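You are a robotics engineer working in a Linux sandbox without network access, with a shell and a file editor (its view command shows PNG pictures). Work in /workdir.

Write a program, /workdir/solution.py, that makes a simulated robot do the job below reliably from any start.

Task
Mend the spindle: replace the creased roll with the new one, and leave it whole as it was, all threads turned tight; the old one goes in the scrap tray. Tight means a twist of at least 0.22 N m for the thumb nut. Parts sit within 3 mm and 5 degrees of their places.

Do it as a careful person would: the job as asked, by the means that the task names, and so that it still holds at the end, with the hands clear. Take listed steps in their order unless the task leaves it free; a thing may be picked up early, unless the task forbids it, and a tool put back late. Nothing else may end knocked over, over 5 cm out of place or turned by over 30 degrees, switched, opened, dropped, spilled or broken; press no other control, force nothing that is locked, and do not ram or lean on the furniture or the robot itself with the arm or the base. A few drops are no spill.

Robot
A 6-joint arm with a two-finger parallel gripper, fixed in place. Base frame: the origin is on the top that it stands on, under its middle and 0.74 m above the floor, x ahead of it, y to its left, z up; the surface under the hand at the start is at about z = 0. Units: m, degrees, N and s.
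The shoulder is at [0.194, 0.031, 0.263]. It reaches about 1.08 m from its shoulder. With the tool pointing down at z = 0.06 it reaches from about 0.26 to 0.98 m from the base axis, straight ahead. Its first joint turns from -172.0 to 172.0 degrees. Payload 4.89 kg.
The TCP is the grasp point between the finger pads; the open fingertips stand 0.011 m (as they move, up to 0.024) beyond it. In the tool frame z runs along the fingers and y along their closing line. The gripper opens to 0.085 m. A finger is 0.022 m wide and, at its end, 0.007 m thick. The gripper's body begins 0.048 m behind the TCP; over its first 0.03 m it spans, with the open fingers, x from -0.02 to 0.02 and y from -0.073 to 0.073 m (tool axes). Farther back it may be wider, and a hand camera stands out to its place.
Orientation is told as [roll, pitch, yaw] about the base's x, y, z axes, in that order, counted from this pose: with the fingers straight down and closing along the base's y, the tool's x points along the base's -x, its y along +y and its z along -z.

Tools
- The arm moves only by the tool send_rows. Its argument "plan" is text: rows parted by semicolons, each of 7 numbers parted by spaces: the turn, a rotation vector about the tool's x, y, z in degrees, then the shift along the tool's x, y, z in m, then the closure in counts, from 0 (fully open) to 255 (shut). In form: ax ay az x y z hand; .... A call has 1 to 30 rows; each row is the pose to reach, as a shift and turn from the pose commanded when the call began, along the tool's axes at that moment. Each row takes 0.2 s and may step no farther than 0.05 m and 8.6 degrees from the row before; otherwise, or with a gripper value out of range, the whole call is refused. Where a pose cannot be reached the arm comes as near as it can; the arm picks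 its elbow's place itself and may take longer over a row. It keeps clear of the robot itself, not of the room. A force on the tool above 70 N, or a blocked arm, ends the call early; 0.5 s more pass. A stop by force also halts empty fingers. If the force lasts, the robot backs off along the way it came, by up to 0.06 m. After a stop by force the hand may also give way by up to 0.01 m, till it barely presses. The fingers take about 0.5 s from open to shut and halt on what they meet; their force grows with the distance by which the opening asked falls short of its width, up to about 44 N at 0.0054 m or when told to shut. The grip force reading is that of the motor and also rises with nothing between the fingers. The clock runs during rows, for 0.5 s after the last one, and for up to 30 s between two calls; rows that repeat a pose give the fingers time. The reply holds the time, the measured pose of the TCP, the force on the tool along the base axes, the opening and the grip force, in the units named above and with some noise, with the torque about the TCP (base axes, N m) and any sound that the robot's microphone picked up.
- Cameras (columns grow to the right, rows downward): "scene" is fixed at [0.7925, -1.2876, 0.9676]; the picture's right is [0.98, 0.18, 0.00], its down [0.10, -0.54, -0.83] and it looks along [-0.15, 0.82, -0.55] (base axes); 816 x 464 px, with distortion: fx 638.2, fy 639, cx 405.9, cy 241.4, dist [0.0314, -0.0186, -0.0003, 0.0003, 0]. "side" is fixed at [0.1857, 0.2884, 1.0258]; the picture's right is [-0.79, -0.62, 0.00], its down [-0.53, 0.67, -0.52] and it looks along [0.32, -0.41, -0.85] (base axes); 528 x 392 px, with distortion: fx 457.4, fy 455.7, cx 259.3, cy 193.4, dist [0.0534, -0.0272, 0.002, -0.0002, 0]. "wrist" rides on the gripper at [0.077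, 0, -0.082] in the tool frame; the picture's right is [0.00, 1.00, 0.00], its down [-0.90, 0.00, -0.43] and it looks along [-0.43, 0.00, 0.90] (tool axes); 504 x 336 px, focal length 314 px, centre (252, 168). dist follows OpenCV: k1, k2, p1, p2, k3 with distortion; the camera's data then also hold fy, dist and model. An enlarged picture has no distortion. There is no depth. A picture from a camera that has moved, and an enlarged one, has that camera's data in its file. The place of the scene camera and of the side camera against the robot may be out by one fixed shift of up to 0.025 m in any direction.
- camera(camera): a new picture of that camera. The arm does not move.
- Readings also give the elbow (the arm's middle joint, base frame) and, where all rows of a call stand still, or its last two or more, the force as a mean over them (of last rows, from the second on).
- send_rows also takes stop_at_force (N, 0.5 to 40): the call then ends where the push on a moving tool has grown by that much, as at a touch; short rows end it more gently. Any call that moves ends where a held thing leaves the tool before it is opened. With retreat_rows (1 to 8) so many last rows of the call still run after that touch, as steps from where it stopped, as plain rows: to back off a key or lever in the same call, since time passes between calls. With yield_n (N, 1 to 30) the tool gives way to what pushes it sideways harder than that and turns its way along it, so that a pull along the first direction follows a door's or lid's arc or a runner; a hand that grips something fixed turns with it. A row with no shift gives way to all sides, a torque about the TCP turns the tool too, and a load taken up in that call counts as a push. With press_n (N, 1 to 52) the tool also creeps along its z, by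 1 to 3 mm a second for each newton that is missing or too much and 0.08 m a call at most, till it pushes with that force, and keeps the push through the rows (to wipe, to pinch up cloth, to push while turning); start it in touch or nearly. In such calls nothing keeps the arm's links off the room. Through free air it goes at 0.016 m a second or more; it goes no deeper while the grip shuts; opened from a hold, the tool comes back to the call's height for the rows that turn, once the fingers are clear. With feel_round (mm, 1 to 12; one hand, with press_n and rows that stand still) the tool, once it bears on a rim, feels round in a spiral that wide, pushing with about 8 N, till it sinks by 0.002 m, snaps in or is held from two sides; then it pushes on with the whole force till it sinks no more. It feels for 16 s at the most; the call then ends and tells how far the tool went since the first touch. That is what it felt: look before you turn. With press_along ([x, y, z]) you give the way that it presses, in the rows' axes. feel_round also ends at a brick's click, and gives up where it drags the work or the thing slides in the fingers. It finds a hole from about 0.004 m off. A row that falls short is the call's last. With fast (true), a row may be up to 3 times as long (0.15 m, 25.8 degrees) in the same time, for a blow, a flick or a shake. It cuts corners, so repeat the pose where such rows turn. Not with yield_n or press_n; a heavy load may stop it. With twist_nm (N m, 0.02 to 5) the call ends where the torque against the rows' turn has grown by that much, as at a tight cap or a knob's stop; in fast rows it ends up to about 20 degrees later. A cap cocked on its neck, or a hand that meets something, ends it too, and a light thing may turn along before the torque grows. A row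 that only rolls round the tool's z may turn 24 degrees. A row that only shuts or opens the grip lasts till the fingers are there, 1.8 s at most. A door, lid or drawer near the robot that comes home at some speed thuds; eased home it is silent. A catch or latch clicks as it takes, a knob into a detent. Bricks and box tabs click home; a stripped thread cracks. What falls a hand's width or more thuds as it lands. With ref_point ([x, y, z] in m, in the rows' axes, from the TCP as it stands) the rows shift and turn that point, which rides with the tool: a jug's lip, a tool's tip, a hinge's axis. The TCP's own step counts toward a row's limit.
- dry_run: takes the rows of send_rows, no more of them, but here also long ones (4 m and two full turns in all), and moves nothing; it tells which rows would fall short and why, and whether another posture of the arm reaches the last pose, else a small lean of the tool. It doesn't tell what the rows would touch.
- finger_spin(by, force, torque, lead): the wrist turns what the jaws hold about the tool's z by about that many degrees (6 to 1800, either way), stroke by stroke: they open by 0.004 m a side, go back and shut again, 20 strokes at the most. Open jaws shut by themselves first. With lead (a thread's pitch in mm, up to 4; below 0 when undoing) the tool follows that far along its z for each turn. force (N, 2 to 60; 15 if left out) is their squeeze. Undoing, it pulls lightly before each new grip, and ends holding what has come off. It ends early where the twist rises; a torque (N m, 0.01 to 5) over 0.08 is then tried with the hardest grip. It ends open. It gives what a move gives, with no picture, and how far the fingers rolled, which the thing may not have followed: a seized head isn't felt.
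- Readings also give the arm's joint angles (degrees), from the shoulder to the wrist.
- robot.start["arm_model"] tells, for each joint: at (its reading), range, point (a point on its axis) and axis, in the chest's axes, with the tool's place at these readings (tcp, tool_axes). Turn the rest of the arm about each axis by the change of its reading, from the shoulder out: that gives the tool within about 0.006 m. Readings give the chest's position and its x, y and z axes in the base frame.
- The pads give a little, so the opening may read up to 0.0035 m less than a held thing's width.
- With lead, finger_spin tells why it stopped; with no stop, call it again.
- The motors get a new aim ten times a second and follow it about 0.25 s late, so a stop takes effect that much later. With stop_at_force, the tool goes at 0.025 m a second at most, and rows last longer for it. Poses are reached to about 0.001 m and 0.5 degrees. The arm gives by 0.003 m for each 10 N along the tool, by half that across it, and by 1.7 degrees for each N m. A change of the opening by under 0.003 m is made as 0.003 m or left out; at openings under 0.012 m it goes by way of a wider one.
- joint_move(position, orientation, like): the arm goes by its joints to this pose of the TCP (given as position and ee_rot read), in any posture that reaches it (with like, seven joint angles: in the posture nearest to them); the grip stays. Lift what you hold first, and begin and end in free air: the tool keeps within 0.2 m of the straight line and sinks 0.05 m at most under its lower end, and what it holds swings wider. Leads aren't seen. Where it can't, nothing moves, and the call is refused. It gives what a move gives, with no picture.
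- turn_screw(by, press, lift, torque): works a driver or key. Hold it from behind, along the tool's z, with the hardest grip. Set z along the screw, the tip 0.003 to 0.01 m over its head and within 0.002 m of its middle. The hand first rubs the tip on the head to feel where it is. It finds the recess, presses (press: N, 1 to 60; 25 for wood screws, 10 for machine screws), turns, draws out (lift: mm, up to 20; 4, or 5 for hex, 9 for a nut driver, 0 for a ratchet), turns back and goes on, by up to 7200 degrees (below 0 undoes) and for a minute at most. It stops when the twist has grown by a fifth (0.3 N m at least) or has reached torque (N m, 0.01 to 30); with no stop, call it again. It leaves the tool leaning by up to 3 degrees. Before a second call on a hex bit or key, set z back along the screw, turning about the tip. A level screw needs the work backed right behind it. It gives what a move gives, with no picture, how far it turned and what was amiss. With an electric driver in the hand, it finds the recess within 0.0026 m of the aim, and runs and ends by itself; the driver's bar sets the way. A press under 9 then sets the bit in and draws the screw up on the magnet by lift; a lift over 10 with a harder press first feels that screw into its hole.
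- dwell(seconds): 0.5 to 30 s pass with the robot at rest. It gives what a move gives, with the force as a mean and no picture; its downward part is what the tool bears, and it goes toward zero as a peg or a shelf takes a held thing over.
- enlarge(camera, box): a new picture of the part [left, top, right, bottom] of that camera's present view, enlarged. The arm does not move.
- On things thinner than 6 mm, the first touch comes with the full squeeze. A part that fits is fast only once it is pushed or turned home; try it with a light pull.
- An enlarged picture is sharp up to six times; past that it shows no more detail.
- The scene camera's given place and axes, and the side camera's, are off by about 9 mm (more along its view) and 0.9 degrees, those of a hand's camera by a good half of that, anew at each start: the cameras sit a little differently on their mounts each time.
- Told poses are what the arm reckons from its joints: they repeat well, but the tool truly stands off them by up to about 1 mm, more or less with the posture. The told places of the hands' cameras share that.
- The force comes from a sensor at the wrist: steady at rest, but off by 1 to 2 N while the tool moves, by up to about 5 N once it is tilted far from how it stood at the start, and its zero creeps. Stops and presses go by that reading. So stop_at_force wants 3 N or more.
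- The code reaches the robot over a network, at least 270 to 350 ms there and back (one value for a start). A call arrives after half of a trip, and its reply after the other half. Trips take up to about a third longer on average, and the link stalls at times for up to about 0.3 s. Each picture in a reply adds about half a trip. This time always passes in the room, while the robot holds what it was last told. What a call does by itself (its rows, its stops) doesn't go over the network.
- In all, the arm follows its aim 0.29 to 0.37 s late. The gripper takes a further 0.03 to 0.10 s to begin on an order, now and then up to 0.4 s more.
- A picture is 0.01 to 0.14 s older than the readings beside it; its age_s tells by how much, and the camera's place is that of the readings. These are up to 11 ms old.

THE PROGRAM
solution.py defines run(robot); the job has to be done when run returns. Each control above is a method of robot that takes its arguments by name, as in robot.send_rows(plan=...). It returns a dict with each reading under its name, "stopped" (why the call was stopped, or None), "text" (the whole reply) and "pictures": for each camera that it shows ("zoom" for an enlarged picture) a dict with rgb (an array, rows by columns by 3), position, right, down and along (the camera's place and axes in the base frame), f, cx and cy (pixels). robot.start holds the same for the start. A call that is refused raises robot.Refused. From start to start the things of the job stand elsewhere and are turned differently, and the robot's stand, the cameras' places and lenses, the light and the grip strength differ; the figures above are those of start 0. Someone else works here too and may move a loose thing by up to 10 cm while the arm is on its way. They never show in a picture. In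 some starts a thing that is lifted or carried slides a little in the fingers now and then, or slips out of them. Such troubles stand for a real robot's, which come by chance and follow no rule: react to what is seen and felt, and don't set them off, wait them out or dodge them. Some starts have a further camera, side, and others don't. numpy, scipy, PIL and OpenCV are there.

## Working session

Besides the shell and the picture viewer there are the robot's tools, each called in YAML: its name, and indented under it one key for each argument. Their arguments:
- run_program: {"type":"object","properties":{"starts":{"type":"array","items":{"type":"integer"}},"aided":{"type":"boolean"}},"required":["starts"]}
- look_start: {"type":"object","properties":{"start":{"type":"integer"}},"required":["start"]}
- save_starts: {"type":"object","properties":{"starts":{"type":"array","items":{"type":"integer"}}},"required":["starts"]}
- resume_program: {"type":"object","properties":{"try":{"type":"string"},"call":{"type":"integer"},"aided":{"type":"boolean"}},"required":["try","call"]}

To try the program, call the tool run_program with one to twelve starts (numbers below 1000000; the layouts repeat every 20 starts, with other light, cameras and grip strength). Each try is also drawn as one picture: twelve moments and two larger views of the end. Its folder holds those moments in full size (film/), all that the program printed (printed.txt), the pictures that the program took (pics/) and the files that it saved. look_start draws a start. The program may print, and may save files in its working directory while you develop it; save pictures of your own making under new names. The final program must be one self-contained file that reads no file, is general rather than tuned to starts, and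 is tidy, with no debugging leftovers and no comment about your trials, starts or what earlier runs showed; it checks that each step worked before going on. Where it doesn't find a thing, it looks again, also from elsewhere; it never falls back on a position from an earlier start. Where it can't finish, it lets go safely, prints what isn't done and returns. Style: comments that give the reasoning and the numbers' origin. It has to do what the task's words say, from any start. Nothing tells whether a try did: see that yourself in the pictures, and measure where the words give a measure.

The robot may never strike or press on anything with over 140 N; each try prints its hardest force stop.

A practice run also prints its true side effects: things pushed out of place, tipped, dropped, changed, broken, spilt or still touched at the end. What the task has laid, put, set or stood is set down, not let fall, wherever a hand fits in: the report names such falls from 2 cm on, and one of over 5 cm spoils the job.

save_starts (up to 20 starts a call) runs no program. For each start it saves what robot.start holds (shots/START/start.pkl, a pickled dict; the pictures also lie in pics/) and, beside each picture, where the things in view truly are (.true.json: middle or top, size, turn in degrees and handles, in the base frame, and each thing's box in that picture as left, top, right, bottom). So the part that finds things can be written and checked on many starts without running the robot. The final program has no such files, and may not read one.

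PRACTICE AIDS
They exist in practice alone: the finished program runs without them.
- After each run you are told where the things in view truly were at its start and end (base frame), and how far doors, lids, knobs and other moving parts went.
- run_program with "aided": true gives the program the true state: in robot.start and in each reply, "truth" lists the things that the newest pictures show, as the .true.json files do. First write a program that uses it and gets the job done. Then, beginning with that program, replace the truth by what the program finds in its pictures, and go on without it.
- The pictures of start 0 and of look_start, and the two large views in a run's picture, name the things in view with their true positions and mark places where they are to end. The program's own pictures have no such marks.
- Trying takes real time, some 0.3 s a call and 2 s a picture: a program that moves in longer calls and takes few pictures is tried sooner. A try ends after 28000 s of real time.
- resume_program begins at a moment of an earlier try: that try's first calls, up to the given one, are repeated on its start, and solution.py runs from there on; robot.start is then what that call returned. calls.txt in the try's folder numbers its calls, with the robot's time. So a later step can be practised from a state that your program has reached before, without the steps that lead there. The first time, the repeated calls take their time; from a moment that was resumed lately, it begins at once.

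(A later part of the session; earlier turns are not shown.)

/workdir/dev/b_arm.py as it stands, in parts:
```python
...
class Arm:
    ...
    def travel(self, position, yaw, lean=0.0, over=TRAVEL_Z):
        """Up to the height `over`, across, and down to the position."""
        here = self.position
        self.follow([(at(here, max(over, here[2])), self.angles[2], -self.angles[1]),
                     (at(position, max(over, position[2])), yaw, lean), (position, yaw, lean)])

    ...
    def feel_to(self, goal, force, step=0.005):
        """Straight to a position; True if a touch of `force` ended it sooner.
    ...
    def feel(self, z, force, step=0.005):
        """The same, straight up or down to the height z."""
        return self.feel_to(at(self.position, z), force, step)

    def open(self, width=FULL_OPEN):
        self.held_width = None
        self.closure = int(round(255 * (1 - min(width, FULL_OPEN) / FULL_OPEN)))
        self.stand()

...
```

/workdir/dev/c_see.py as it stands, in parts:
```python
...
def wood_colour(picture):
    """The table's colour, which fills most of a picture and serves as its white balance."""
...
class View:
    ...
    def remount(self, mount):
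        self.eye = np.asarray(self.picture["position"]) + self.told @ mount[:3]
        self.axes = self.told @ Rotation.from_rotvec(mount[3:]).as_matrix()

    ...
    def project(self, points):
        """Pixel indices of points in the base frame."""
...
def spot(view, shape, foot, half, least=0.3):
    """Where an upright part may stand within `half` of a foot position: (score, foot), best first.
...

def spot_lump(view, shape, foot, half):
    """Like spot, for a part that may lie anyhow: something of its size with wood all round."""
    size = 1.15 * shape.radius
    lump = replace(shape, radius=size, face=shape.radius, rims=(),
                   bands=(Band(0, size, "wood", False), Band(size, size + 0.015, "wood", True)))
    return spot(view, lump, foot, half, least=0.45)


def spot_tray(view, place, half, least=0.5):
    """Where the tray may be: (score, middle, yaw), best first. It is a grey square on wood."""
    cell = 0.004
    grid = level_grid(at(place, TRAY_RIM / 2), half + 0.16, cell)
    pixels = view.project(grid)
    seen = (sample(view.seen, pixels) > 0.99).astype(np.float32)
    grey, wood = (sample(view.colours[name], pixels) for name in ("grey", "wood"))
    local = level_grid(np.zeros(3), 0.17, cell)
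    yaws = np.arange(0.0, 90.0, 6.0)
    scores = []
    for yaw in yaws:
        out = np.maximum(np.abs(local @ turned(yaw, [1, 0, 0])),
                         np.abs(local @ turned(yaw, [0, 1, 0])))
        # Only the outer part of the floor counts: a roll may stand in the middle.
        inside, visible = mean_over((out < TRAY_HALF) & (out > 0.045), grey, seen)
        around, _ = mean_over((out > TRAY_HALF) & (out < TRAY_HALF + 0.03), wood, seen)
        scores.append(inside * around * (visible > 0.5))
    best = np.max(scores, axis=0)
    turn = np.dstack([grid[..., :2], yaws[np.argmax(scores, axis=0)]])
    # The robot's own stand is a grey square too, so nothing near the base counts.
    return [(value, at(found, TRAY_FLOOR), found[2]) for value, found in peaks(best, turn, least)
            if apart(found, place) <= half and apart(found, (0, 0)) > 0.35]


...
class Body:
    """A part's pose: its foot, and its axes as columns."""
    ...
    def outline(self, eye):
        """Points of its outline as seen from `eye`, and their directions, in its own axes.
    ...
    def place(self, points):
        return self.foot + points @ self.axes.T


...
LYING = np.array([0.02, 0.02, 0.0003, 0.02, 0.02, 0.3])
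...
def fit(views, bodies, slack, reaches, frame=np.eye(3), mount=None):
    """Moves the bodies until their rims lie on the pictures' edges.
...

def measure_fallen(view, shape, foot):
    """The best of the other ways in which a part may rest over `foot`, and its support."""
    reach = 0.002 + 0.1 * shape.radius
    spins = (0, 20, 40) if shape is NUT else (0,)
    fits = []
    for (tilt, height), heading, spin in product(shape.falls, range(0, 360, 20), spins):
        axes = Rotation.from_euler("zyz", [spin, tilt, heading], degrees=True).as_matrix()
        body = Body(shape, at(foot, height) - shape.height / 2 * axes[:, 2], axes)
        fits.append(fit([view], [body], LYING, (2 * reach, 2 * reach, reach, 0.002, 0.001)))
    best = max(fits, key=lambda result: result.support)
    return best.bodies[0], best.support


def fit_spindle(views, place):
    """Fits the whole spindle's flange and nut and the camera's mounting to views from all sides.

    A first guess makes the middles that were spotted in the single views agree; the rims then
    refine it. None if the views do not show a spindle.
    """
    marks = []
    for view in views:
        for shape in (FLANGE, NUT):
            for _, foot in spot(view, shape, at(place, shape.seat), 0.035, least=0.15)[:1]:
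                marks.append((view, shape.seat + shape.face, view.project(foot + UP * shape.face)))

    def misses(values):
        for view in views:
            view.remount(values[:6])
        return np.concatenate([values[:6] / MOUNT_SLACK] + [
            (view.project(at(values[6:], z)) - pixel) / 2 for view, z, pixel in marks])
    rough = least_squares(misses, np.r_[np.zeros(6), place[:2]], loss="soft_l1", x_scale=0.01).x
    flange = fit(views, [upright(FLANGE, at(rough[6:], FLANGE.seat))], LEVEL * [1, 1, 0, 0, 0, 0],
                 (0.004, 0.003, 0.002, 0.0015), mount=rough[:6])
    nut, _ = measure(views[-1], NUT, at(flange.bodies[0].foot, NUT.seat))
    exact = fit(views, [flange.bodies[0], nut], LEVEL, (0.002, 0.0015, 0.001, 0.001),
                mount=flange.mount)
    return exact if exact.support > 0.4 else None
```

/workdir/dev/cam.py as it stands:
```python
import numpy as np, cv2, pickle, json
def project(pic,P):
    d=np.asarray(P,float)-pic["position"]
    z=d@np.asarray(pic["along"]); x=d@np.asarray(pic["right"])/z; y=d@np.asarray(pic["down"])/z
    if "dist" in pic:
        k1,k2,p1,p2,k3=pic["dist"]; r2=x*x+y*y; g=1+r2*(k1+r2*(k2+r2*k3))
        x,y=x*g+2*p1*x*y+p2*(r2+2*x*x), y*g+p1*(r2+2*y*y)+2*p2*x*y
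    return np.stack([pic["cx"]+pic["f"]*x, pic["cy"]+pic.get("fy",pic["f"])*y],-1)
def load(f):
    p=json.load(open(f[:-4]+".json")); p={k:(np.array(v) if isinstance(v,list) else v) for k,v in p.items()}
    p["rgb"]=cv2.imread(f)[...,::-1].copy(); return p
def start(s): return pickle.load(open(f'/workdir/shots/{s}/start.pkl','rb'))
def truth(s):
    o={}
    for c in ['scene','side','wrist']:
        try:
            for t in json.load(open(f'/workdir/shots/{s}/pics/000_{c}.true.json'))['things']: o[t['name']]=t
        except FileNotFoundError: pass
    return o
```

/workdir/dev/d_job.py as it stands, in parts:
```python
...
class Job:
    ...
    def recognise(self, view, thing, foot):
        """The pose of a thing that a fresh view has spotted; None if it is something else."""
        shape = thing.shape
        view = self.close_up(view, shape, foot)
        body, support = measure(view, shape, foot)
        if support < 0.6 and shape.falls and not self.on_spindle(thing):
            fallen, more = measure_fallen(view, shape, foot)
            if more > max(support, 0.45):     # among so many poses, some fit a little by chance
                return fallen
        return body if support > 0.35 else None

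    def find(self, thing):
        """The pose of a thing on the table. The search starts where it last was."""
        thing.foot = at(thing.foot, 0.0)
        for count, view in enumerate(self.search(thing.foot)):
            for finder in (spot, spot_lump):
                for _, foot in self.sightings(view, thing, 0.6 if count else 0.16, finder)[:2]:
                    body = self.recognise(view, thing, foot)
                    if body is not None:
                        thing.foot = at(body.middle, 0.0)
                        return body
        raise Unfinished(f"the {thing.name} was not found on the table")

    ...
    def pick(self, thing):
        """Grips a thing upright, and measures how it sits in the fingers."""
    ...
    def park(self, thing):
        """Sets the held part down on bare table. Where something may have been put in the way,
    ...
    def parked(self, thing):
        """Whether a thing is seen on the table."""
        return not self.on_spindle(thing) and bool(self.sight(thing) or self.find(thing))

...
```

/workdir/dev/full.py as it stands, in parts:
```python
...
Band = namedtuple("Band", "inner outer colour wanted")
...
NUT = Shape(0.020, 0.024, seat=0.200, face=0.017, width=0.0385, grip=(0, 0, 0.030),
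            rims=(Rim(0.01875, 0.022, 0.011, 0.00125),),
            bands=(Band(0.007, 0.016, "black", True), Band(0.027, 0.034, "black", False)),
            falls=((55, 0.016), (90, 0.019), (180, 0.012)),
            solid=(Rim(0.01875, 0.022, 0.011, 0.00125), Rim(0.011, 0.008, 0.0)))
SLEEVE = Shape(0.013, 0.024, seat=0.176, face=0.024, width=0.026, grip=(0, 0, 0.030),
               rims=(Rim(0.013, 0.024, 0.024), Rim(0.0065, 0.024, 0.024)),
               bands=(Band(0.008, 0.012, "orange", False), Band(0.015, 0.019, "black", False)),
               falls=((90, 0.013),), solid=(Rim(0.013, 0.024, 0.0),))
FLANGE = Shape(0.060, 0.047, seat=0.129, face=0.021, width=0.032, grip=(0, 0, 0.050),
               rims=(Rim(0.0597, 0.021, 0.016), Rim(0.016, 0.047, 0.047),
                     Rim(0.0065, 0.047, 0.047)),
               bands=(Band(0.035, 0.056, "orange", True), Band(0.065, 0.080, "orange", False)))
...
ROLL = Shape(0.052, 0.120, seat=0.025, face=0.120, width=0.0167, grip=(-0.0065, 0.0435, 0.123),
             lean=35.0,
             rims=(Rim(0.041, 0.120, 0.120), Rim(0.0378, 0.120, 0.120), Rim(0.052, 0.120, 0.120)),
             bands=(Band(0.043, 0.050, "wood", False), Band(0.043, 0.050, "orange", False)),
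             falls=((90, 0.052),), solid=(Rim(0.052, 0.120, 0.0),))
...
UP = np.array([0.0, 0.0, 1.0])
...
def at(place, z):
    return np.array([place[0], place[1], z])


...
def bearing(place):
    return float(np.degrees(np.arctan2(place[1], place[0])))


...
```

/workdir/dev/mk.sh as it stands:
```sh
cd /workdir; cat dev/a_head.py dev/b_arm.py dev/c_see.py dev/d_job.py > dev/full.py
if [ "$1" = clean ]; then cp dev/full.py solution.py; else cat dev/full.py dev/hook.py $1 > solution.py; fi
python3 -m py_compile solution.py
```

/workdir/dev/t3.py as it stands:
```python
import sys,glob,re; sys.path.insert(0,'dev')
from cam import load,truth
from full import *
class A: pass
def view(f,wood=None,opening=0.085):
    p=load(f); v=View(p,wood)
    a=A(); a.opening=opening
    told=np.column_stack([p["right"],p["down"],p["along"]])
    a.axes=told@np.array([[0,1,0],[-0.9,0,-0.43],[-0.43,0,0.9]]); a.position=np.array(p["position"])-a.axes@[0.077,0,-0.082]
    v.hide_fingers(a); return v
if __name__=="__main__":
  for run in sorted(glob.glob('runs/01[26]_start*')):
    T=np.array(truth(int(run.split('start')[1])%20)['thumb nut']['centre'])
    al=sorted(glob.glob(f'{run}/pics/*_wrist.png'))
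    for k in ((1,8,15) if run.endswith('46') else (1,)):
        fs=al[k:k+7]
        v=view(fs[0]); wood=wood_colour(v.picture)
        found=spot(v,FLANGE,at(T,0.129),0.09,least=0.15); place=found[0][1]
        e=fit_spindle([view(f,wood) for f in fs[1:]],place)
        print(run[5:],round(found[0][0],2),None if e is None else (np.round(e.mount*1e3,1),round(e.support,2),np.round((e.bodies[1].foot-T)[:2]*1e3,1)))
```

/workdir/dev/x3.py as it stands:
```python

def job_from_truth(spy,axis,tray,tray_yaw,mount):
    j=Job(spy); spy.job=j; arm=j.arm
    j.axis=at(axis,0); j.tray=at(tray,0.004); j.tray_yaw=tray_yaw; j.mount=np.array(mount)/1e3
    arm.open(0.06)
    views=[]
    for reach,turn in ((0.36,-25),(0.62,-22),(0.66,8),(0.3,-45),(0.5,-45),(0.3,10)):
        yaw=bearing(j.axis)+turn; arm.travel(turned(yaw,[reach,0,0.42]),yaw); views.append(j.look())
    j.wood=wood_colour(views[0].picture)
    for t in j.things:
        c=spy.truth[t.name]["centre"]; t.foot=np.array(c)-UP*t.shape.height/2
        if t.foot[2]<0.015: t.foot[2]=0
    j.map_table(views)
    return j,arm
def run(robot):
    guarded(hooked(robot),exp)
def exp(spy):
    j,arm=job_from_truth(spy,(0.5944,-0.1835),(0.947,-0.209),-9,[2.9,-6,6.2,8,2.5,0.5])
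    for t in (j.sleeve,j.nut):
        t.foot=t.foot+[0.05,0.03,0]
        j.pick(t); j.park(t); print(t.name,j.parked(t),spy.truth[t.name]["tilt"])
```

View /workdir/m.png

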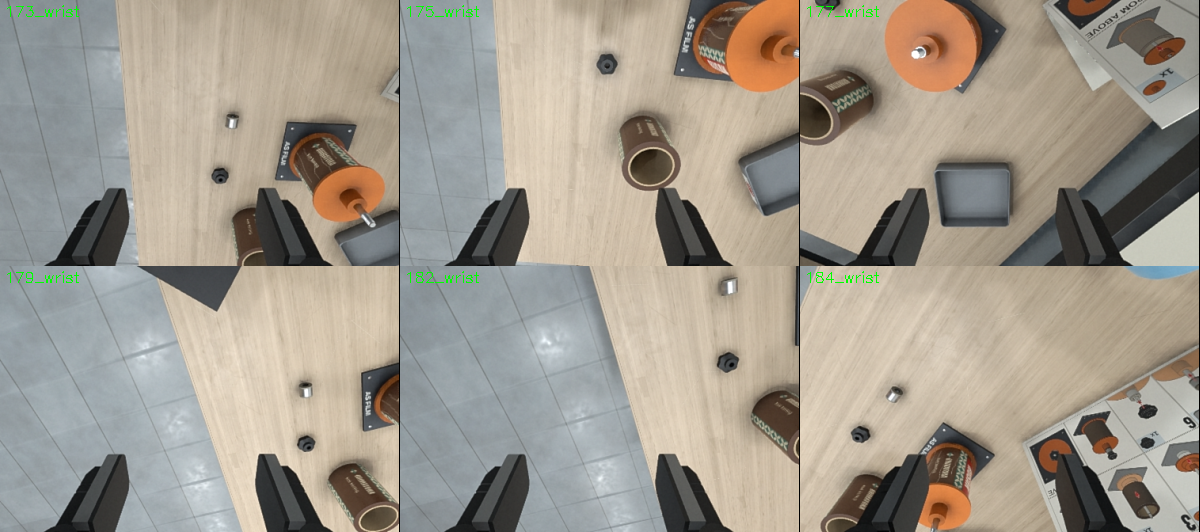

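```bash
cd /workdir; python3 - <<'E'
p='dev/x3.py'; s=open(p).read()
s=s.replace('''    for t in j.things:
        c=spy.truth[t.name]["centre"]; t.foot=np.array(c)-UP*t.shape.height/2
        if t.foot[2]<0.015: t.foot[2]=0
''','''    print(list(spy.truth))
    j.nut.foot=np.array([0.494,-0.378,0]); j.sleeve.foot=np.array([0.404,-0.268,0]); j.new.foot=np.array([0.668,-0.419,0])
    j.flange.foot=at(j.axis,FLANGE.seat); j.old.foot=at(j.axis,ROLL.seat)
''').replace(',spy.truth[t.name]["tilt"])',')')
open(p,'w').write(s)
E
sh dev/mk.sh dev/x3.py
```

```text
(no output)
```

resume_program:
  try: "022_start46"
  call: 143
  aided: true

```text
start 46: the program ran to its end; ended at 559 s after 27 calls; force stops 0; side effects: film sleeve is still touched; picture: runs/024_start46/film.png
truly, at the start (base frame, m): lower flange middle [0.594, -0.184, 0.041], turned -45.0 degrees; new roll middle [0.668, -0.419, 0.06], turned -77.0 degrees; upper flange middle [0.594, -0.184, 0.153], turned -45.0 degrees; brake sleeve middle [0.594, -0.184, 0.188], turned -45.0 degrees; thumb nut middle [0.594, -0.184, 0.212], turned -45.0 degrees; creased roll middle [0.594, -0.184, 0.085], turned -45.0 degrees; film scrap top [0.947, -0.209, 0.004], turned -9.0 degrees
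truly, at the end (base frame, m): 
[]
KeyError: 'scene'
```

```bash
cd /workdir; dev/L 024_start46
```

```text
[13] pick brake sleeve
[13] find brake sleeve
[16] recognise brake sleeve at [ 0.402 -0.264  0.   ] sup [0.31, 0.53] tilt 88 head 43 
[16] stand_up brake sleeve 
[18] roomiest brake sleeve [ 0.395 -0.277  0.029] yaw 43 lean 29 crowd 2.71
[24] park brake sleeve
[26] roomiest brake sleeve [ 0.354 -0.241  0.026] yaw 53 lean -58 crowd 0.18
[27] EXC in still_bare KeyError('scene')
[27] EXC in park KeyError('scene')
[27] EXC in stand_up KeyError('scene')
[27] EXC in pick KeyError('scene')
[27] Traceback (most recent call last):
```

```bash
cd /workdir; ls runs/024_start46/pics; cat > dev/t6.py <<'E'
import sys,time; sys.path.insert(0,'dev')
from t3 import *
P='runs/024_start46/pics/'
mount=np.array([2.9,-6,6.2,8,2.5,0.5])/1e3
wood=wood_colour(load('runs/022_start46/pics/105_wrist.png'))
f=sorted(glob.glob(P+'*zoom.png'))[-1]
v=view(f,wood,0.06); v.remount(mount); print(v.picture['f'])
ims=[]
for heading in (43,132):
    axes = Rotation.from_euler("zyz", [0, 90, heading], degrees=True).as_matrix()
    body = Body(SLEEVE, np.array([0.404,-0.268,0.013]) - 0.012 * axes[:, 2], axes)
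    r=fit([v],[body],LYING,(0.0066,0.0066,0.0033,0.002,0.001)); b=r.bodies[0]; print(r.support,b.middle,bearing(b.axes[:,2]))
    im=v.rgb.astype(np.uint8)[...,::-1].copy()
    k=800/im.shape[1]; im=cv2.resize(im,None,fx=k,fy=k)
    for p in v.project(b.place(b.outline(v.eye)[0])): cv2.circle(im,tuple(int(x) for x in (p+0.5)*k),1,(0,0,255),-1)
    ims.append(im)
cv2.imwrite('m.png',np.hstack(ims))
E
python3 dev/t6.py
```

```text
171_zoom.json
171_zoom.png
174_wrist.json
174_wrist.png
176_wrist.json
176_wrist.png
178_wrist.json
178_wrist.png
180_wrist.json
180_wrist.png
182_wrist.json
182_wrist.png
184_wrist.json
184_wrist.png
187_wrist.json
187_wrist.png
188_zoom.json
188_zoom.png
199_scene.json
199_scene.png
2149.8
0.4722222222222222 [ 0.40499562 -0.26798193  0.01267768] 42.948673207364116
0.9166666666666666 [ 0.40440465 -0.2679593   0.01289357] 132.4873590302557
```

View /workdir/m.png

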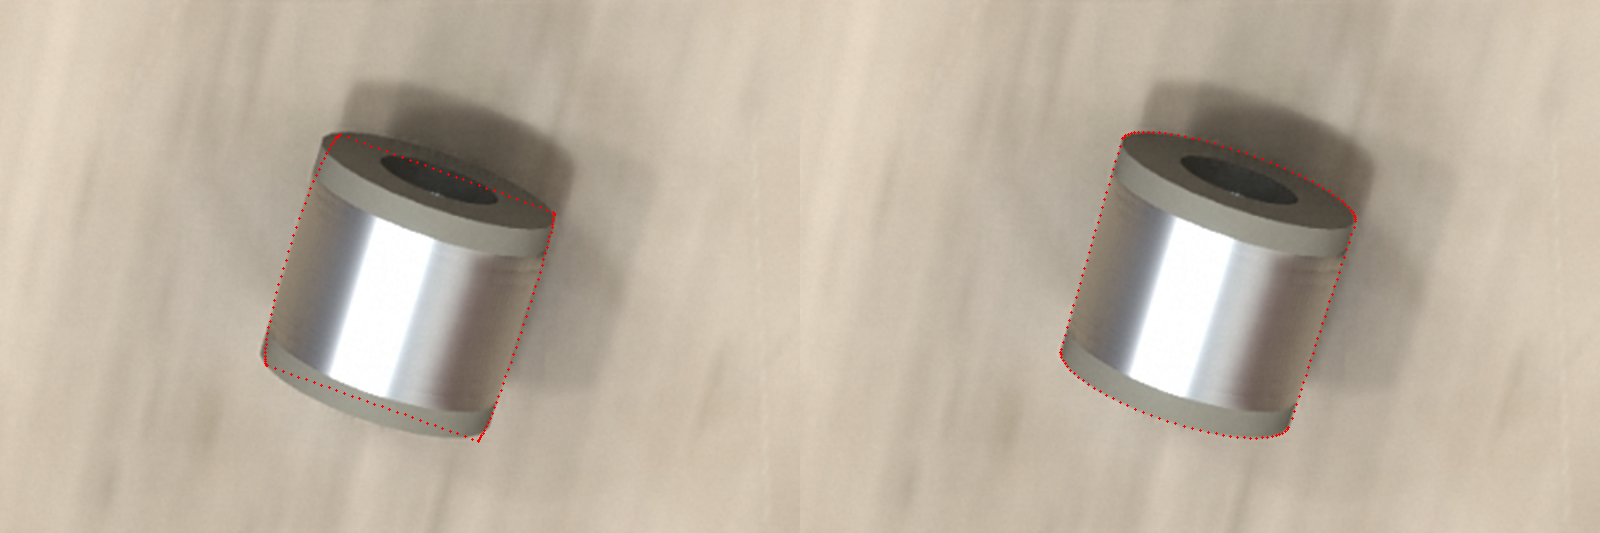

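```bash
cd /workdir; python3 - <<'E'
p='dev/c_see.py'; s=open(p).read()
a=s.index("def measure_fallen"); b=s.index("def fit_spindle")
s=s[:a]+'''def measure_fallen(view, shape, place):
    """The best of the other ways in which a part may rest near a place, and its support.

    Highlights and shadows mislead a long reach, so each round starts where the last one ended.
    """
    spins = (0, 20, 40) if shape is NUT else (0,)
    fits = []
    for reach in 0.002 + shape.radius * np.array([0.3, 0.1, 0.03]):
        for (tilt, height), heading, spin in product(shape.falls, range(0, 360, 20), spins):
            axes = Rotation.from_euler("zyz", [spin, tilt, heading], degrees=True).as_matrix()
            body = Body(shape, at(place, height) - shape.height / 2 * axes[:, 2], axes)
            fits.append(fit([view], [body], LYING, (reach, reach, 0.002, 0.001)))
        best = max(fits, key=lambda result: result.support)
        place = best.bodies[0].middle
    return best.bodies[0], best.support


'''+s[b:]
open(p,'w').write(s)
p='dev/x3.py'; s=open(p).read()
s=s.replace("def exp(spy):\n","def exp(spy):\n    Job.still_bare=lambda j,p: True\n")
open(p,'w').write(s)
E
sh dev/mk.sh dev/x3.py
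cat > dev/t7.py <<'E'
import sys,time; sys.path.insert(0,'dev')
from t3 import *
mount=np.array([2.9,-6,6.2,8,2.5,0.5])/1e3
wood=wood_colour(load('runs/022_start46/pics/105_wrist.png'))
v=view('runs/024_start46/pics/188_zoom.png',wood,0.06); v.remount(mount)
rng=np.random.default_rng(0); true=np.array([0.404,-0.268,0])
for k in range(14):
    off=rng.uniform(-7,7,2)
    b,s=measure_fallen(v,SLEEVE,true+np.r_[off,0]/1e3); print(np.round(off),round(s,2),np.round((b.middle-true)*1e3,1),round(b.tilt),round(bearing(b.axes[:,2])))
E
python3 dev/t7.py
```

```text
[ 2. -3.] 0.92 [ 0.4  0.  12.9] 90 132
[-6. -7.] 0.28 [-8.  -7.7 13. ] 90 -134
[4. 6.] 0.92 [ 0.4  0.  12.9] 90 132
[1. 3.] 0.92 [ 0.4  0.  12.9] 90 132
[1. 6.] 0.54 [-1.7  2.4 12.9] 89 132
[ 4. -7.] 0.92 [ 0.4  0.  12.9] 90 132
[ 5. -7.] 0.91 [ 0.4  0.  12.9] 90 132
[ 3. -5.] 0.92 [ 0.4  0.  12.9] 90 132
[5. 1.] 0.92 [ 0.4  0.  12.9] 90 132
[-3. -1.] 0.92 [ 0.4  0.  12.9] 90 132
[-7. -5.] 0.28 [-8.  -7.4 12.9] 90 -135
[2. 2.] 0.92 [ 0.4  0.  12.9] 90 132
[ 2. -2.] 0.92 [ 0.4  0.  12.9] 90 132
[7. 7.] 0.33 [ 8.3  4.5 11.9] 85 49
```

resume_program:
  try: "022_start46"
  call: 143
  aided: true

```text
start 46: the program ran to its end; ended at 817 s after 145 calls; force stops 0; side effects: none; picture: runs/025_start46/film.png
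truly, at the start (base frame, m): lower flange middle [0.594, -0.184, 0.041], turned -45.0 degrees; new roll middle [0.668, -0.419, 0.06], turned -77.0 degrees; upper flange middle [0.594, -0.184, 0.153], turned -45.0 degrees; brake sleeve middle [0.594, -0.184, 0.188], turned -45.0 degrees; thumb nut middle [0.594, -0.184, 0.212], turned -45.0 degrees; creased roll middle [0.594, -0.184, 0.085], turned -45.0 degrees; film scrap top [0.947, -0.209, 0.004], turned -9.0 degrees
truly, at the end (base frame, m): lower flange middle [0.594, -0.184, 0.041], turned -45.0 degrees; new roll middle [0.668, -0.419, 0.06], turned -77.0 degrees; upper flange middle [0.594, -0.184, 0.153], turned -45.0 degrees; brake sleeve middle [0.423, -0.284, 0.012], turned 59.0 degrees; thumb nut middle [0.444, -0.024, 0.012], turned -8.0 degrees; creased roll middle [0.594, -0.184, 0.085], turned -45.0 degrees; film scrap top [0.947, -0.209, 0.004], turned -9.0 degrees; film spindle leaflet middle [0.554, 0.22, 0.133], turned -62.0 degrees
[]
brake sleeve True
thumb nut True
```

```bash
cd /workdir; dev/L 025_start46
```

```text
[13] pick brake sleeve
[13] find brake sleeve
[16] recognise brake sleeve at [ 0.402 -0.264  0.   ] sup [0.29, 0.92] tilt 90 head 132 
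[16] stand_up brake sleeve 
[18] roomiest brake sleeve [ 0.395 -0.258  0.029] yaw -48 lean 30 crowd 4.06
[24] park brake sleeve
[26] roomiest brake sleeve [ 0.324 -0.19   0.025] yaw 53 lean -60 crowd 0.01
[30] check_hold hold [-13.5  -0.   25.2] lean -60.5 True sup 0.91 
[33] lower (0.0, 0.022) -> 0.0002 hold [-13.5  -0.   25.2] lean -60.5 None sup 0.91 
[35] find brake sleeve
[38] recognise brake sleeve at [ 0.315 -0.205  0.   ] sup [0.96] tilt 0 head 0 
[40] roomiest brake sleeve [ 0.315 -0.205  0.03 ] yaw 36 lean 0 crowd 4.02
[46] recognise brake sleeve at [ 0.315 -0.204  0.   ] sup [0.99] tilt 0 head 0 
[46] sight brake sleeve ok
[52] check_hold hold [ 0.5  0.3 30. ] lean 0.0 True sup 0.94 
[52] park brake sleeve
[54] roomiest brake sleeve [ 0.425 -0.284  0.03 ] yaw -17 lean 0 crowd 0.11
[57] check_hold hold [ 0.7  0.2 29.4] lean 0.0 True sup 0.85 
[59] lower (0.0, 0.022) -> 0.0001 hold [ 0.7  0.2 29.4] lean 0.0 None sup 0.85 
[63] recognise brake sleeve at [ 0.424 -0.284  0.   ] sup [0.97] tilt 0 head 0 
[63] sight brake sleeve ok
[63] pick thumb nut
[63] find thumb nut
[66] recognise thumb nut at [ 0.495 -0.375  0.   ] sup [0.61] tilt 0 head 0 
[68] roomiest thumb nut [ 0.494 -0.375  0.03 ] yaw -17 lean 0 crowd 0.00
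[74] recognise thumb nut at [ 0.493 -0.377  0.   ] sup [0.34, 0.78] tilt 180 head -172 
[74] sight thumb nut ok
[76] stand_up thumb nut 
[78] roomiest thumb nut [ 0.487 -0.367  0.028] yaw -52 lean 30 crowd 0.82
[84] park thumb nut
[86] roomiest thumb nut [ 0.314 -0.212  0.025] yaw 53 lean -60 crowd 0.13
[90] check_hold hold [-14.3   0.5  26. ] lean -60.1 False sup 0.41 err [0.4 1.9 0.1] tilt 90 yaw 143.0
[93] check_hold hold [-22.6  -0.7  34.2] lean -69.7 True sup 0.46 err [ -2.7  -2.7 -11.7] tilt 90 yaw 143.0
[93] lower (0.0, 0.022) -> -0.0045 hold [-22.6  -0.7  34.2] lean -69.7 None sup 0.46 err [ -2.7  -2.7 -11.7] tilt 90 yaw 143.0
[95] find thumb nut
[98] recognise thumb nut at [ 0.302 -0.227  0.   ] sup [0.2, 0.53] tilt 95 head -125 err [ 0.3 -0.5 -0.6] tilt 90 yaw 143.0
[98] stand_up thumb nut 
[100] roomiest thumb nut [ 0.296 -0.235  0.034] yaw 55 lean 30 crowd 6.08
[106] park thumb nut
[108] roomiest thumb nut [ 0.313 -0.212  0.026] yaw 53 lean -60 crowd 0.16
[111] check_hold hold [-13.4   3.4  25.1] lean -59.8 True sup 0.71 err [0.5 1.8 0.6] tilt 1 yaw 98.0
[115] lower (0.0, 0.022) -> 0.0017 hold [-13.4   3.4  25.1] lean -59.8 None sup 0.71 err [-0.3  1.1  1.3] tilt 1 yaw 98.0
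[117] find thumb nut
[120] recognise thumb nut at [ 0.307 -0.228  0.   ] sup [0.77] tilt 0 head 0 err [ 0.1 -0.1  0. ] tilt 0 yaw 98.0
[122] roomiest thumb nut [ 0.307 -0.227  0.03 ] yaw 89 lean 0 crowd 4.02
[128] recognise thumb nut at [ 0.307 -0.224  0.   ] sup [0.97] tilt 0 head 0 err [0. 1. 0.] tilt 0 yaw 98.0
[128] sight thumb nut ok
[134] check_hold hold [-0.1  0.1 28.8] lean -1.7 True sup 1.00 err [0.3 0.9 1.2] tilt 1 yaw 98.0
[134] park thumb nut
[136] roomiest thumb nut [ 0.445 -0.024  0.029] yaw -17 lean -2 crowd 0.11
[139] check_hold hold [-0.   0.3 28.6] lean -1.5 True sup 1.00 err [-0.4  0.4  0.9] tilt 1 yaw -7.0
[141] lower (0.0, 0.022) -> 0.0011 hold [-0.   0.3 28.6] lean -1.5 None sup 1.00 err [0.  0.4 1.1] tilt 1 yaw -8.0
[145] recognise thumb nut at [ 0.446 -0.024  0.   ] sup [0.88] tilt 0 head 0 err [ 0.3  0.6 -0. ] tilt 0 yaw -8.0
[145] sight thumb nut ok
```

```bash
cd /workdir; sed -i 's/if support < 0.6 and shape.falls/if support < 0.7 and shape.falls/' dev/d_job.py
python3 - <<'E'
p='dev/x3.py'; s=open(p).read()
s=s.replace("j.nut.foot=np.array([0.494,-0.378,0]); j.sleeve.foot=np.array([0.404,-0.268,0])","j.nut.foot=np.array([0.444,-0.024,0]); j.sleeve.foot=np.array([0.423,-0.284,0])")
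s=s[:s.index("    for t in (j.sleeve,j.nut):")]+'''    t=j.nut; j.pick(t)
    arm.travel(np.array([0.46,-0.02,0.045]),0,-58); arm.feel(0.01,4,0.002); arm.held_width=None; j.held=None; arm.open(0.058); arm.feel(0.1,8); t.foot=np.array([0.45,-0.02,0])
    j.pick(t); j.park(t); print(t.name,j.parked(t))
    t=j.new; j.pick(t)
    arm.travel(np.array([0.66,-0.38,0.1]),-40,-55,over=0.4); arm.feel(0.05,5,0.002); arm.held_width=None; j.held=None; arm.open(0.035)
    arm.feel_to(arm.position-0.05*arm.axes[:,2],10); arm.feel(0.3,10); t.foot=np.array([0.62,-0.42,0])
    j.pick(t); j.park(t); print(t.name,j.parked(t))
'''
open(p,'w').write(s)
E
sh dev/mk.sh dev/x3.py; tail -1 runs/025_start46/calls.txt
```

```text
288 816.4 s enlarge
```

resume_program:
  try: "025_start46"
  call: 288
  aided: true

```text
start 46: the program ran to its end; ended at 877 s after 31 calls; force stops 0; side effects: film knob is still touched; picture: runs/026_start46/film.png
truly, at the start (base frame, m): lower flange middle [0.594, -0.184, 0.041], turned -45.0 degrees; new roll middle [0.668, -0.419, 0.06], turned -77.0 degrees; upper flange middle [0.594, -0.184, 0.153], turned -45.0 degrees; brake sleeve middle [0.594, -0.184, 0.188], turned -45.0 degrees; thumb nut middle [0.594, -0.184, 0.212], turned -45.0 degrees; creased roll middle [0.594, -0.184, 0.085], turned -45.0 degrees; film scrap top [0.947, -0.209, 0.004], turned -9.0 degrees
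truly, at the end (base frame, m): lower flange middle [0.594, -0.184, 0.041], turned -45.0 degrees; new roll middle [0.668, -0.419, 0.06], turned -77.0 degrees; upper flange middle [0.594, -0.184, 0.153], turned -45.0 degrees; brake sleeve middle [0.423, -0.284, 0.012], turned 59.0 degrees; thumb nut middle [0.448, -0.019, 0.028], turned 16.0 degrees; creased roll middle [0.594, -0.184, 0.085], turned -45.0 degrees; film scrap top [0.947, -0.209, 0.004], turned -9.0 degrees; film spindle leaflet middle [0.554, 0.22, 0.133], turned -62.0 degrees
['lower flange', 'new roll', 'upper flange', 'brake sleeve', 'thumb nut', 'creased roll', 'film scrap', 'film spindle leaflet']
<run_path>.Unfinished: the arm has met something
```

```bash
cd /workdir; dev/L 026_start46
```

```text
[13] pick thumb nut
[13] find thumb nut
[16] recognise thumb nut at [ 0.445 -0.024  0.   ] sup [0.71] tilt 0 head 0 err [0.7 0.1 0. ] tilt 0 yaw -8.0
[18] roomiest thumb nut [ 0.445 -0.024  0.03 ] yaw -17 lean 0 crowd 0.36
[24] recognise thumb nut at [ 0.446 -0.024  0.   ] sup [0.78] tilt 0 head 0 err [ 0.4  0.4 -0. ] tilt 0 yaw -8.0
[24] sight thumb nut ok
[29] check_hold hold [ 0.5  0.2 29.6] lean -1.3 True sup 0.89 err [0.  0.8 0.5] tilt 0 yaw -8.0
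[31] STOP stopped in row 9: the arm was blocked (forearm on something outside); the commanded pose is now the measured one
[31] Traceback (most recent call last):
```

```bash
cd /workdir; grep -E '^\[3[01]\]' runs/026_start46/log.txt | cut -c1-400; python3 - <<'E'
p='dev/x3.py'; s=open(p).read()
s=s.replace("arm.travel(np.array([0.46,-0.02,0.045]),0,-58);","arm.travel(np.array([0.33,-0.17,0.045]),50,-58);").replace("t.foot=np.array([0.45,-0.02,0])\n","t.foot=np.array([0.32,-0.18,0])\n")
s=s.replace("arm.travel(np.array([0.66,-0.38,0.1]),-40,-55,over=0.4)","arm.travel(np.array([0.68,-0.42,0.1]),-30,-55,over=0.4)").replace("[0.62,-0.42,0]","[0.62,-0.42,0]")
open(p,'w').write(s)
E
sh dev/mk.sh dev/x3.py
```

```text
[30]   . send_rows  t 874.8 [0.4596, -0.0205, 0.0441] [0.2, 57.7, -0.1] F [0.4, 1.8, -1.3] T [-0.19, 0.15, 0.24] op 0.0384  
[31]   . send_rows {'stop_at_force': 4} t 877.3 [0.4634, -0.0186, 0.0368] [-0.2, 56.9, -0.1] F [0.5, 2.2, -1.2] T [-0.24, 0.16, 0.27] op 0.0384 STOP stopped in row 9: the arm was blocked (forearm on something outside); the commanded pose i ['the forearm leant on something, up to 76 N', 'hardest press of base, trunk or arm so far: 72 N', 'stops so far: 1']
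[31] STOP stopped in row 9: the arm was blocked (forearm on something outside); the commanded pose is now the measured one
[31] Traceback (most recent call last):
```

resume_program:
  try: "025_start46"
  call: 288
  aided: true

```text
start 46: the program ran to its end; ended at 1024 s after 94 calls; force stops 0; side effects: none; picture: runs/027_start46/film.png
truly, at the start (base frame, m): lower flange middle [0.594, -0.184, 0.041], turned -45.0 degrees; new roll middle [0.668, -0.419, 0.06], turned -77.0 degrees; upper flange middle [0.594, -0.184, 0.153], turned -45.0 degrees; brake sleeve middle [0.594, -0.184, 0.188], turned -45.0 degrees; thumb nut middle [0.594, -0.184, 0.212], turned -45.0 degrees; creased roll middle [0.594, -0.184, 0.085], turned -45.0 degrees; film scrap top [0.947, -0.209, 0.004], turned -9.0 degrees
truly, at the end (base frame, m): lower flange middle [0.594, -0.184, 0.041], turned -45.0 degrees; new roll middle [0.603, -0.432, 0.052], turned -83.0 degrees; upper flange middle [0.594, -0.184, 0.153], turned -45.0 degrees; brake sleeve middle [0.423, -0.284, 0.012], turned 59.0 degrees; thumb nut middle [0.493, -0.394, 0.012], turned 53.0 degrees; creased roll middle [0.594, -0.184, 0.085], turned -45.0 degrees; film scrap top [0.947, -0.209, 0.004], turned -9.0 degrees
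['lower flange', 'new roll', 'upper flange', 'brake sleeve', 'thumb nut', 'creased roll', 'film scrap', 'film spindle leaflet']
thumb nut True
<run_path>.Unfinished: the arm has no room at a place of the new roll
```

```bash
cd /workdir; dev/L 027_start46
```

```text
[13] pick thumb nut
[13] find thumb nut
[16] recognise thumb nut at [ 0.445 -0.024  0.   ] sup [0.73] tilt 0 head 0 err [ 0.6 -0.1  0. ] tilt 0 yaw -8.0
[18] roomiest thumb nut [ 0.445 -0.024  0.03 ] yaw -17 lean 0 crowd 0.36
[24] recognise thumb nut at [ 0.447 -0.025  0.   ] sup [0.92] tilt 0 head 0 err [ 0.4  0.4 -0. ] tilt 0 yaw -8.0
[24] sight thumb nut ok
[29] check_hold hold [-0.1  0.3 29.5] lean -1.5 True sup 0.89 err [0.4 1.  0.3] tilt 0 yaw -8.0
[33] pick thumb nut
[33] find thumb nut
[36] recognise thumb nut at [ 0.307 -0.2    0.   ] sup [0.46, 0.37] tilt 0 head 0 err [-6.3  7.4  0. ] tilt 0 yaw 71.0
[38] roomiest thumb nut [ 0.304 -0.198  0.03 ] yaw 0 lean 0 crowd 4.23
[44] recognise thumb nut at [ 0.312 -0.204  0.   ] sup [0.96] tilt 0 head 0 err [-0.   0.7  0. ] tilt 0 yaw 71.0
[44] sight thumb nut ok
[50] check_hold hold [ 0.4  0.4 29.4] lean -1.5 True sup 0.97 err [-0.1  0.9  0.7] tilt 0 yaw 71.0
[50] park thumb nut
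[52] roomiest thumb nut [ 0.495 -0.394  0.029] yaw -17 lean -1 crowd 0.00
[55] check_hold hold [ 0.4  0.3 29.3] lean -1.0 True sup 1.00 err [ 0.2  0.3 -0.3] tilt 2 yaw 54.0
[57] lower (0.0, 0.022) -> 0.0005 hold [ 0.4  0.3 29.3] lean -1.0 None sup 1.00 err [-0.   1.   0.5] tilt 1 yaw 54.0
[61] recognise thumb nut at [ 0.496 -0.394  0.   ] sup [0.97] tilt 0 head 0 err [ 0.9  0.2 -0. ] tilt 0 yaw 53.0
[61] sight thumb nut ok
[61] pick new roll
[61] find new roll
[64] recognise new roll at [ 0.668 -0.418  0.   ] sup [0.96] tilt 0 head 0 err [0.1 0.7 0. ] tilt 0 yaw -77.0
[66] roomiest new roll [ 0.667 -0.374  0.123] yaw -7 lean 35 crowd 0.00
[70] recognise new roll at [ 0.668 -0.418  0.   ] sup [0.95] tilt 0 head 0 err [-0.3  0.9  0. ] tilt 0 yaw -77.0
[70] sight new roll ok
[75] check_hold hold [ 65.8 -44.6 103.9] lean 35.1 True sup 0.85 err [ 1.1  0.9 -0.2] tilt 0 yaw -78.0
[83] MOVED new roll [ 0.62  -0.428  0.073] -> [ 0.603 -0.432  0.052] tilt 90 hand [0.6917, -0.4082, 0.1621]
[84] pick new roll
[84] find new roll
[87] recognise new roll at [ 0.584 -0.43   0.   ] sup [0.16, 0.42] NONE
[88] recognise new roll at [ 0.636 -0.432  0.   ] sup [0.14, 0.43] NONE
[91] recognise new roll at [ 0.839 -0.214  0.   ] sup [0.12, 0.23] NONE
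[92] recognise new roll at [ 0.843 -0.194  0.   ] sup [0.09, 0.24] NONE
[93] recognise new roll at [ 0.889 -0.175  0.   ] sup [0.05, 0.51] tilt 90 head -9 err [3.011e+02 2.503e+02 2.000e-01] tilt 90 yaw -83.0
[93] stand_up new roll 
[94] EXC in roomiest Unfinished('the arm has no room at a place of the new roll')
[94] EXC in stand_up Unfinished('the arm has no room at a place of the new roll')
[94] EXC in pick Unfinished('the arm has no room at a place of the new roll')
[94] Traceback (most recent call last):
```

```bash
cd /workdir; ls runs/027_start46/pics | grep png | tail -9; cat > dev/t6.py <<'E'
import sys,time; sys.path.insert(0,'dev')
from t3 import *
P='runs/027_start46/pics/'
mount=np.array([2.9,-6,6.2,8,2.5,0.5])/1e3
wood=wood_colour(load('runs/022_start46/pics/105_wrist.png'))
fs=sorted(glob.glob(P+'*.png'))[-7:]
ims=[]; true=np.array([0.603,-0.432,0.052])
for f in fs[:3]:
    v=view(f,wood,0.035); v.remount(mount); print(f,v.picture['f'])
    if 'wrist' in f: print([(round(s,2),np.round((p-true)*1e3)) for s,p in spot_lump(v,ROLL,at(true,0),0.16)])
    axes = Rotation.from_euler("zyz", [0, 90, 7], degrees=True).as_matrix()
    body = Body(ROLL, true - 0.06 * axes[:, 2], axes)
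    r=fit([v],[body],LYING,(0.0033,0.002,0.001)); b=r.bodies[0]; print(r.support,b.middle,bearing(b.axes[:,2]))
    im=v.rgb.astype(np.uint8)[...,::-1].copy()
    k=560/im.shape[1]; im=cv2.resize(im,None,fx=k,fy=k)
    for p in v.project(b.place(b.outline(v.eye)[0])): cv2.circle(im,tuple(int(x) for x in (p+0.5)*k),1,(0,0,255),-1)
    ims.append(im)
cv2.imwrite('m.png',np.hstack(ims))
E
python3 dev/t6.py
```

```text
399_wrist.png
404_wrist.png
416_wrist.png
417_zoom.png
418_zoom.png
420_wrist.png
421_zoom.png
422_zoom.png
423_zoom.png
runs/027_start46/pics/416_wrist.png 313.5
[(0.52, array([-19.,   4., -52.])), (0.51, array([ 33.,   1., -52.]))]
0.5632911392405063 [ 0.60483426 -0.43071615  0.04998227] 6.288346330252748
runs/027_start46/pics/417_zoom.png 521.5
0.58 [ 0.60452785 -0.43090901  0.05065878] 6.615158830130464
runs/027_start46/pics/418_zoom.png 551.5
0.5327868852459017 [ 0.60443393 -0.43074393  0.05070535] 5.9849117070912365
```

View /workdir/m.png

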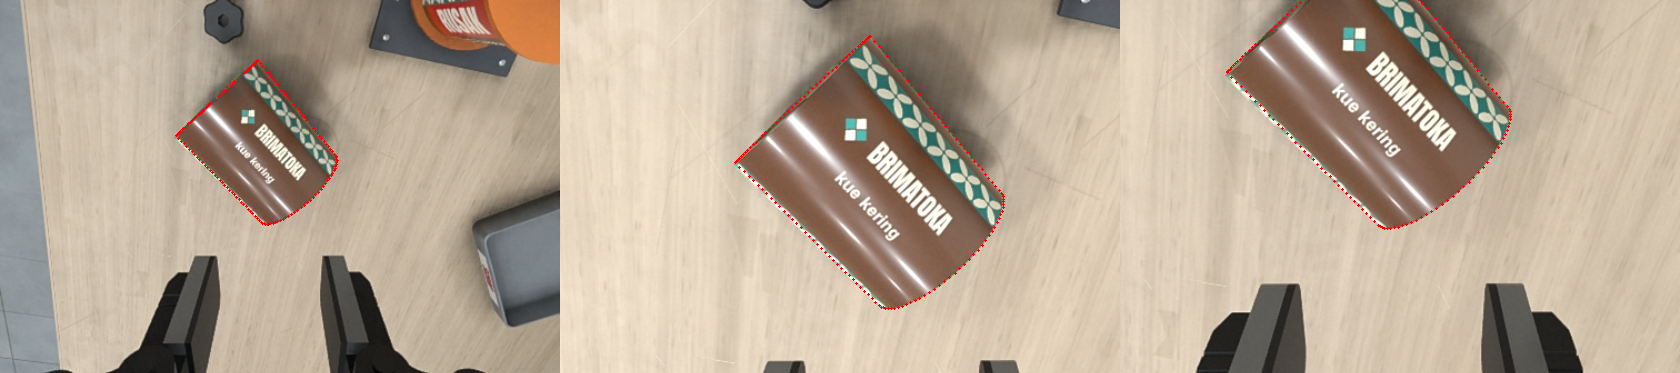

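```bash
cd /workdir; python3 - <<'E'
p='dev/c_see.py'; s=open(p).read()
a=s.index("def spot_lump"); b=s.index("def spot_tray")
s=s[:a]+'''def spot_lump(view, shape, foot, half):
    """Like spot, for a part that may lie anyhow: something of its size with wood all round."""
    size = np.hypot(shape.radius, shape.height / 2)
    bands = [Band(0, shape.radius, "wood", False), Band(size, size + 0.015, "wood", True)]
    if shape is ROLL:       # the tray is of a like size
        bands.append(Band(0, shape.radius, "grey", False))
    return spot(view, replace(shape, radius=size, face=shape.radius, rims=(), bands=bands),
                foot, half, least=0.35)


'''+s[b:]
open(p,'w').write(s)
p='dev/d_job.py'; s=open(p).read()
s=s.replace("if more > max(support, 0.45): ","if more > max(support, 0.4):  ")
open(p,'w').write(s)
E
sh dev/mk.sh dev/x3.py
cat > dev/t7.py <<'E'
import sys,time; sys.path.insert(0,'dev')
from t3 import *
mount=np.array([2.9,-6,6.2,8,2.5,0.5])/1e3
wood=wood_colour(load('runs/022_start46/pics/105_wrist.png'))
def V(f):
    v=view('runs/'+f+'.png',wood,0.04); v.remount(mount); return v
for f,shape,true in (('027_start46/pics/416_wrist',ROLL,(0.603,-0.432,0)),('027_start46/pics/420_wrist',ROLL,(0.603,-0.432,0)),('022_start46/pics/127_wrist',SLEEVE,(0.404,-0.268,0)),('024_start46/pics/187_wrist',SLEEVE,(0.404,-0.268,0)),('024_start46/pics/174_wrist',SLEEVE,(0.404,-0.268,0)),('022_start46/pics/145_wrist',NUT,(0.496,-0.378,0)),('022_start46/pics/162_wrist',NUT,(0.494,-0.378,0))):
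    true=np.array(true); print(f,[(round(s,2),np.round((p-true)*1e3)[:2]) for s,p in spot_lump(V(f),shape,true,0.6)][:5])
v=V('027_start46/pics/417_zoom')
rng=np.random.default_rng(0); true=np.array([0.603,-0.432,0])
for k in range(8):
    off=rng.uniform(-18,18,2)
    b,s=measure_fallen(v,ROLL,true+np.r_[off,0]/1e3); print(np.round(off),round(s,2),np.round((b.middle-true)*1e3,1),round(b.tilt),round(bearing(b.axes[:,2])))
E
python3 dev/t7.py; grep -n "send_rows\|camera" runs/027_start46/calls.txt | sed -n '$p'; grep -E '^\[8[2-6]\]   ' runs/027_start46/log.txt | cut -c1-150
```

```text
027_start46/pics/416_wrist [(0.76, array([ 8., -4.])), (0.45, array([ 16., 202.]))]
027_start46/pics/420_wrist [(0.83, array([ 22., 260.])), (0.67, array([0., 0.]))]
022_start46/pics/127_wrist [(0.76, array([  81., -113.])), (0.58, array([-2.,  2.])), (0.56, array([98., 84.])), (0.56, array([183., 170.])), (0.45, array([ 214., -154.]))]
024_start46/pics/187_wrist [(0.91, array([  86., -103.])), (0.67, array([293., 161.])), (0.61, array([0., 0.])), (0.6, array([ -27., -293.])), (0.6, array([   5., -327.]))]
024_start46/pics/174_wrist [(0.87, array([  87., -106.])), (0.87, array([163., 278.])), (0.7, array([-2.,  2.])), (0.65, array([ 221., -168.])), (0.61, array([ 297., -216.]))]
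022_start46/pics/145_wrist [(0.78, array([-2.,  3.])), (0.71, array([127., -39.])), (0.55, array([ 89., 115.])), (0.54, array([199., -94.])), (0.53, array([254., 199.]))]
022_start46/pics/162_wrist [(0.88, array([-2.,  3.])), (0.58, array([130., -10.])), (0.56, array([129., -38.])), (0.55, array([ 93., 115.])), (0.49, array([ 17., 187.]))]
[ 5. -8.] 0.42 [ 2.6 -0.9 49.6] 88 4
[-17. -17.] 0.51 [ 2.4  0.5 49.6] 88 6
[11. 15.] 0.46 [ 2.4 -0.3 49.8] 88 5
[4. 8.] 0.62 [ 2.4  1.  49.6] 88 6
[ 2. 16.] 0.56 [ 2.6 -0.5 49.9] 88 7
[ 11. -18.] 0.42 [ 2.6 -0.9 49.7] 88 4
[ 13. -17.] 0.41 [ 2.6 -0.9 49.6] 88 4
[  8. -12.] 0.44 [ 2.4 -0.5 49.8] 88 5
378:378 1020.4 s camera
[82]   . send_rows  t 1003.6 [0.6749, -0.4023, 0.1157] [-0.2, 21.4, -21.7] F [1.9, 1.3, -0.2] T [-0.13, 0.14, 0.09] op 0.0356  
[83]   . send_rows {'stop_at_force': 10} t 1006.8 [0.6917, -0.4082, 0.1621] [-0.2, 21.2, -21.7] F [-0.1, 1.4, -0.3] T [-0.19, 0.04, 0.06] op 0.0352  
[84]   . send_rows {'stop_at_force': 10} t 1013.3 [0.692, -0.408, 0.3003] [-0.2, 21.2, -21.7] F [0.2, 1.1, -0.6] T [-0.14, 0.09, 0.05] op 0.0352  
[85]   . send_rows  t 1015.5 [0.5881, -0.399, 0.31] [0.1, -0.2, -34.0] F [0.2, 1.2, 0.9] T [-0.15, 0.03, -0.01] op 0.0352  
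```

```bash
cd /workdir; sed -n '370,378p' runs/027_start46/calls.txt; sed -i 's/finder)\[:2\]:/finder)[:3]:/' dev/d_job.py; python3 - <<'E'
p='dev/x3.py'; s=open(p).read()
s=s.replace("j.nut.foot=np.array([0.444,-0.024,0])","j.nut.foot=np.array([0.493,-0.394,0])")
s=s[:s.index("    t=j.nut; j.pick(t)")]+'''    t=j.new; t.foot=np.array([0.62,-0.42,0])
    j.pick(t); j.park(t); print(t.name,j.parked(t))
'''
open(p,'w').write(s)
E
sh dev/mk.sh dev/x3.py
```

```text
370 1003.6 s send_rows
371 1006.8 s send_rows
372 1013.3 s send_rows
373 1015.5 s send_rows
374 1015.9 s camera
375 1016.4 s enlarge
376 1017.3 s enlarge
377 1020.0 s send_rows
378 1020.4 s camera
```

resume_program:
  try: "027_start46"
  call: 372
  aided: true

```text
start 46: the program ran to its end; ended at 1140 s after 72 calls; force stops 0; side effects: none; picture: runs/028_start46/film.png
truly, at the start (base frame, m): lower flange middle [0.594, -0.184, 0.041], turned -45.0 degrees; new roll middle [0.668, -0.419, 0.06], turned -77.0 degrees; upper flange middle [0.594, -0.184, 0.153], turned -45.0 degrees; brake sleeve middle [0.594, -0.184, 0.188], turned -45.0 degrees; thumb nut middle [0.594, -0.184, 0.212], turned -45.0 degrees; creased roll middle [0.594, -0.184, 0.085], turned -45.0 degrees; film scrap top [0.947, -0.209, 0.004], turned -9.0 degrees
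truly, at the end (base frame, m): 
['lower flange', 'new roll', 'upper flange', 'brake sleeve', 'thumb nut', 'creased roll', 'film scrap', 'scrap tray']
new roll True
```

```bash
cd /workdir; dev/L 028_start46
```

```text
[13] pick new roll
[13] find new roll
[16] recognise new roll at [ 0.61 -0.43  0.  ] sup [0.13, 0.54] tilt 89 head 6 err [ 1.8  1.  -1.7] tilt 90 yaw -83.0
[16] stand_up new roll 
[20] roomiest new roll [ 0.546 -0.481  0.058] yaw -174 lean -59 crowd 10.20
[26] park new roll
[33] roomiest new roll [ 0.418 -0.171  0.124] yaw -107 lean 30 crowd 0.03
[36] check_hold hold [ 55.6 -45.1 108.8] lean 29.8 True sup 0.78 err [0.3 0.8 0.4] tilt 179 yaw -52.0
[40] lower (0.0, 0.022) -> 0.0011 hold [ 55.6 -45.1 108.8] lean 29.8 None sup 0.78 err [0.4 0.9 0.1] tilt 179 yaw -52.0
[42] find new roll
[45] recognise new roll at [ 0.376 -0.165  0.   ] sup [0.95] tilt 0 head 0 err [0.3 0.2 0. ] tilt 180 yaw -52.0
[47] roomiest new roll [ 0.419 -0.177  0.123] yaw -114 lean 35 crowd 0.03
[51] recognise new roll at [ 0.375 -0.163  0.   ] sup [0.9] tilt 0 head 0 err [-0.4  0.8  0. ] tilt 180 yaw -52.0
[51] sight new roll ok
[56] check_hold hold [ 66.4 -44.  103.3] lean 35.1 True sup 0.63 err [0.3 0.7 0.4] tilt 180 yaw -53.0
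[56] park new roll
[64] roomiest new roll [ 0.428 -0.182  0.123] yaw -107 lean 35 crowd 0.11
[66] check_hold hold [ 71.  -43.5  98.9] lean 35.5 True sup 0.62 err [2.4 6.1 0.4] tilt 180 yaw -46.0
[69] lower (0.0, 0.022) -> 0.0013 hold [ 71.  -43.5  98.9] lean 35.5 None sup 0.62 err [1.6 6.5 1.3] tilt 180 yaw -46.0
[72] recognise new roll at [ 0.383 -0.18   0.   ] sup [0.89] tilt 0 head 0 err [-0.3  0.6  0. ] tilt 180 yaw -46.0
[72] sight new roll ok
```

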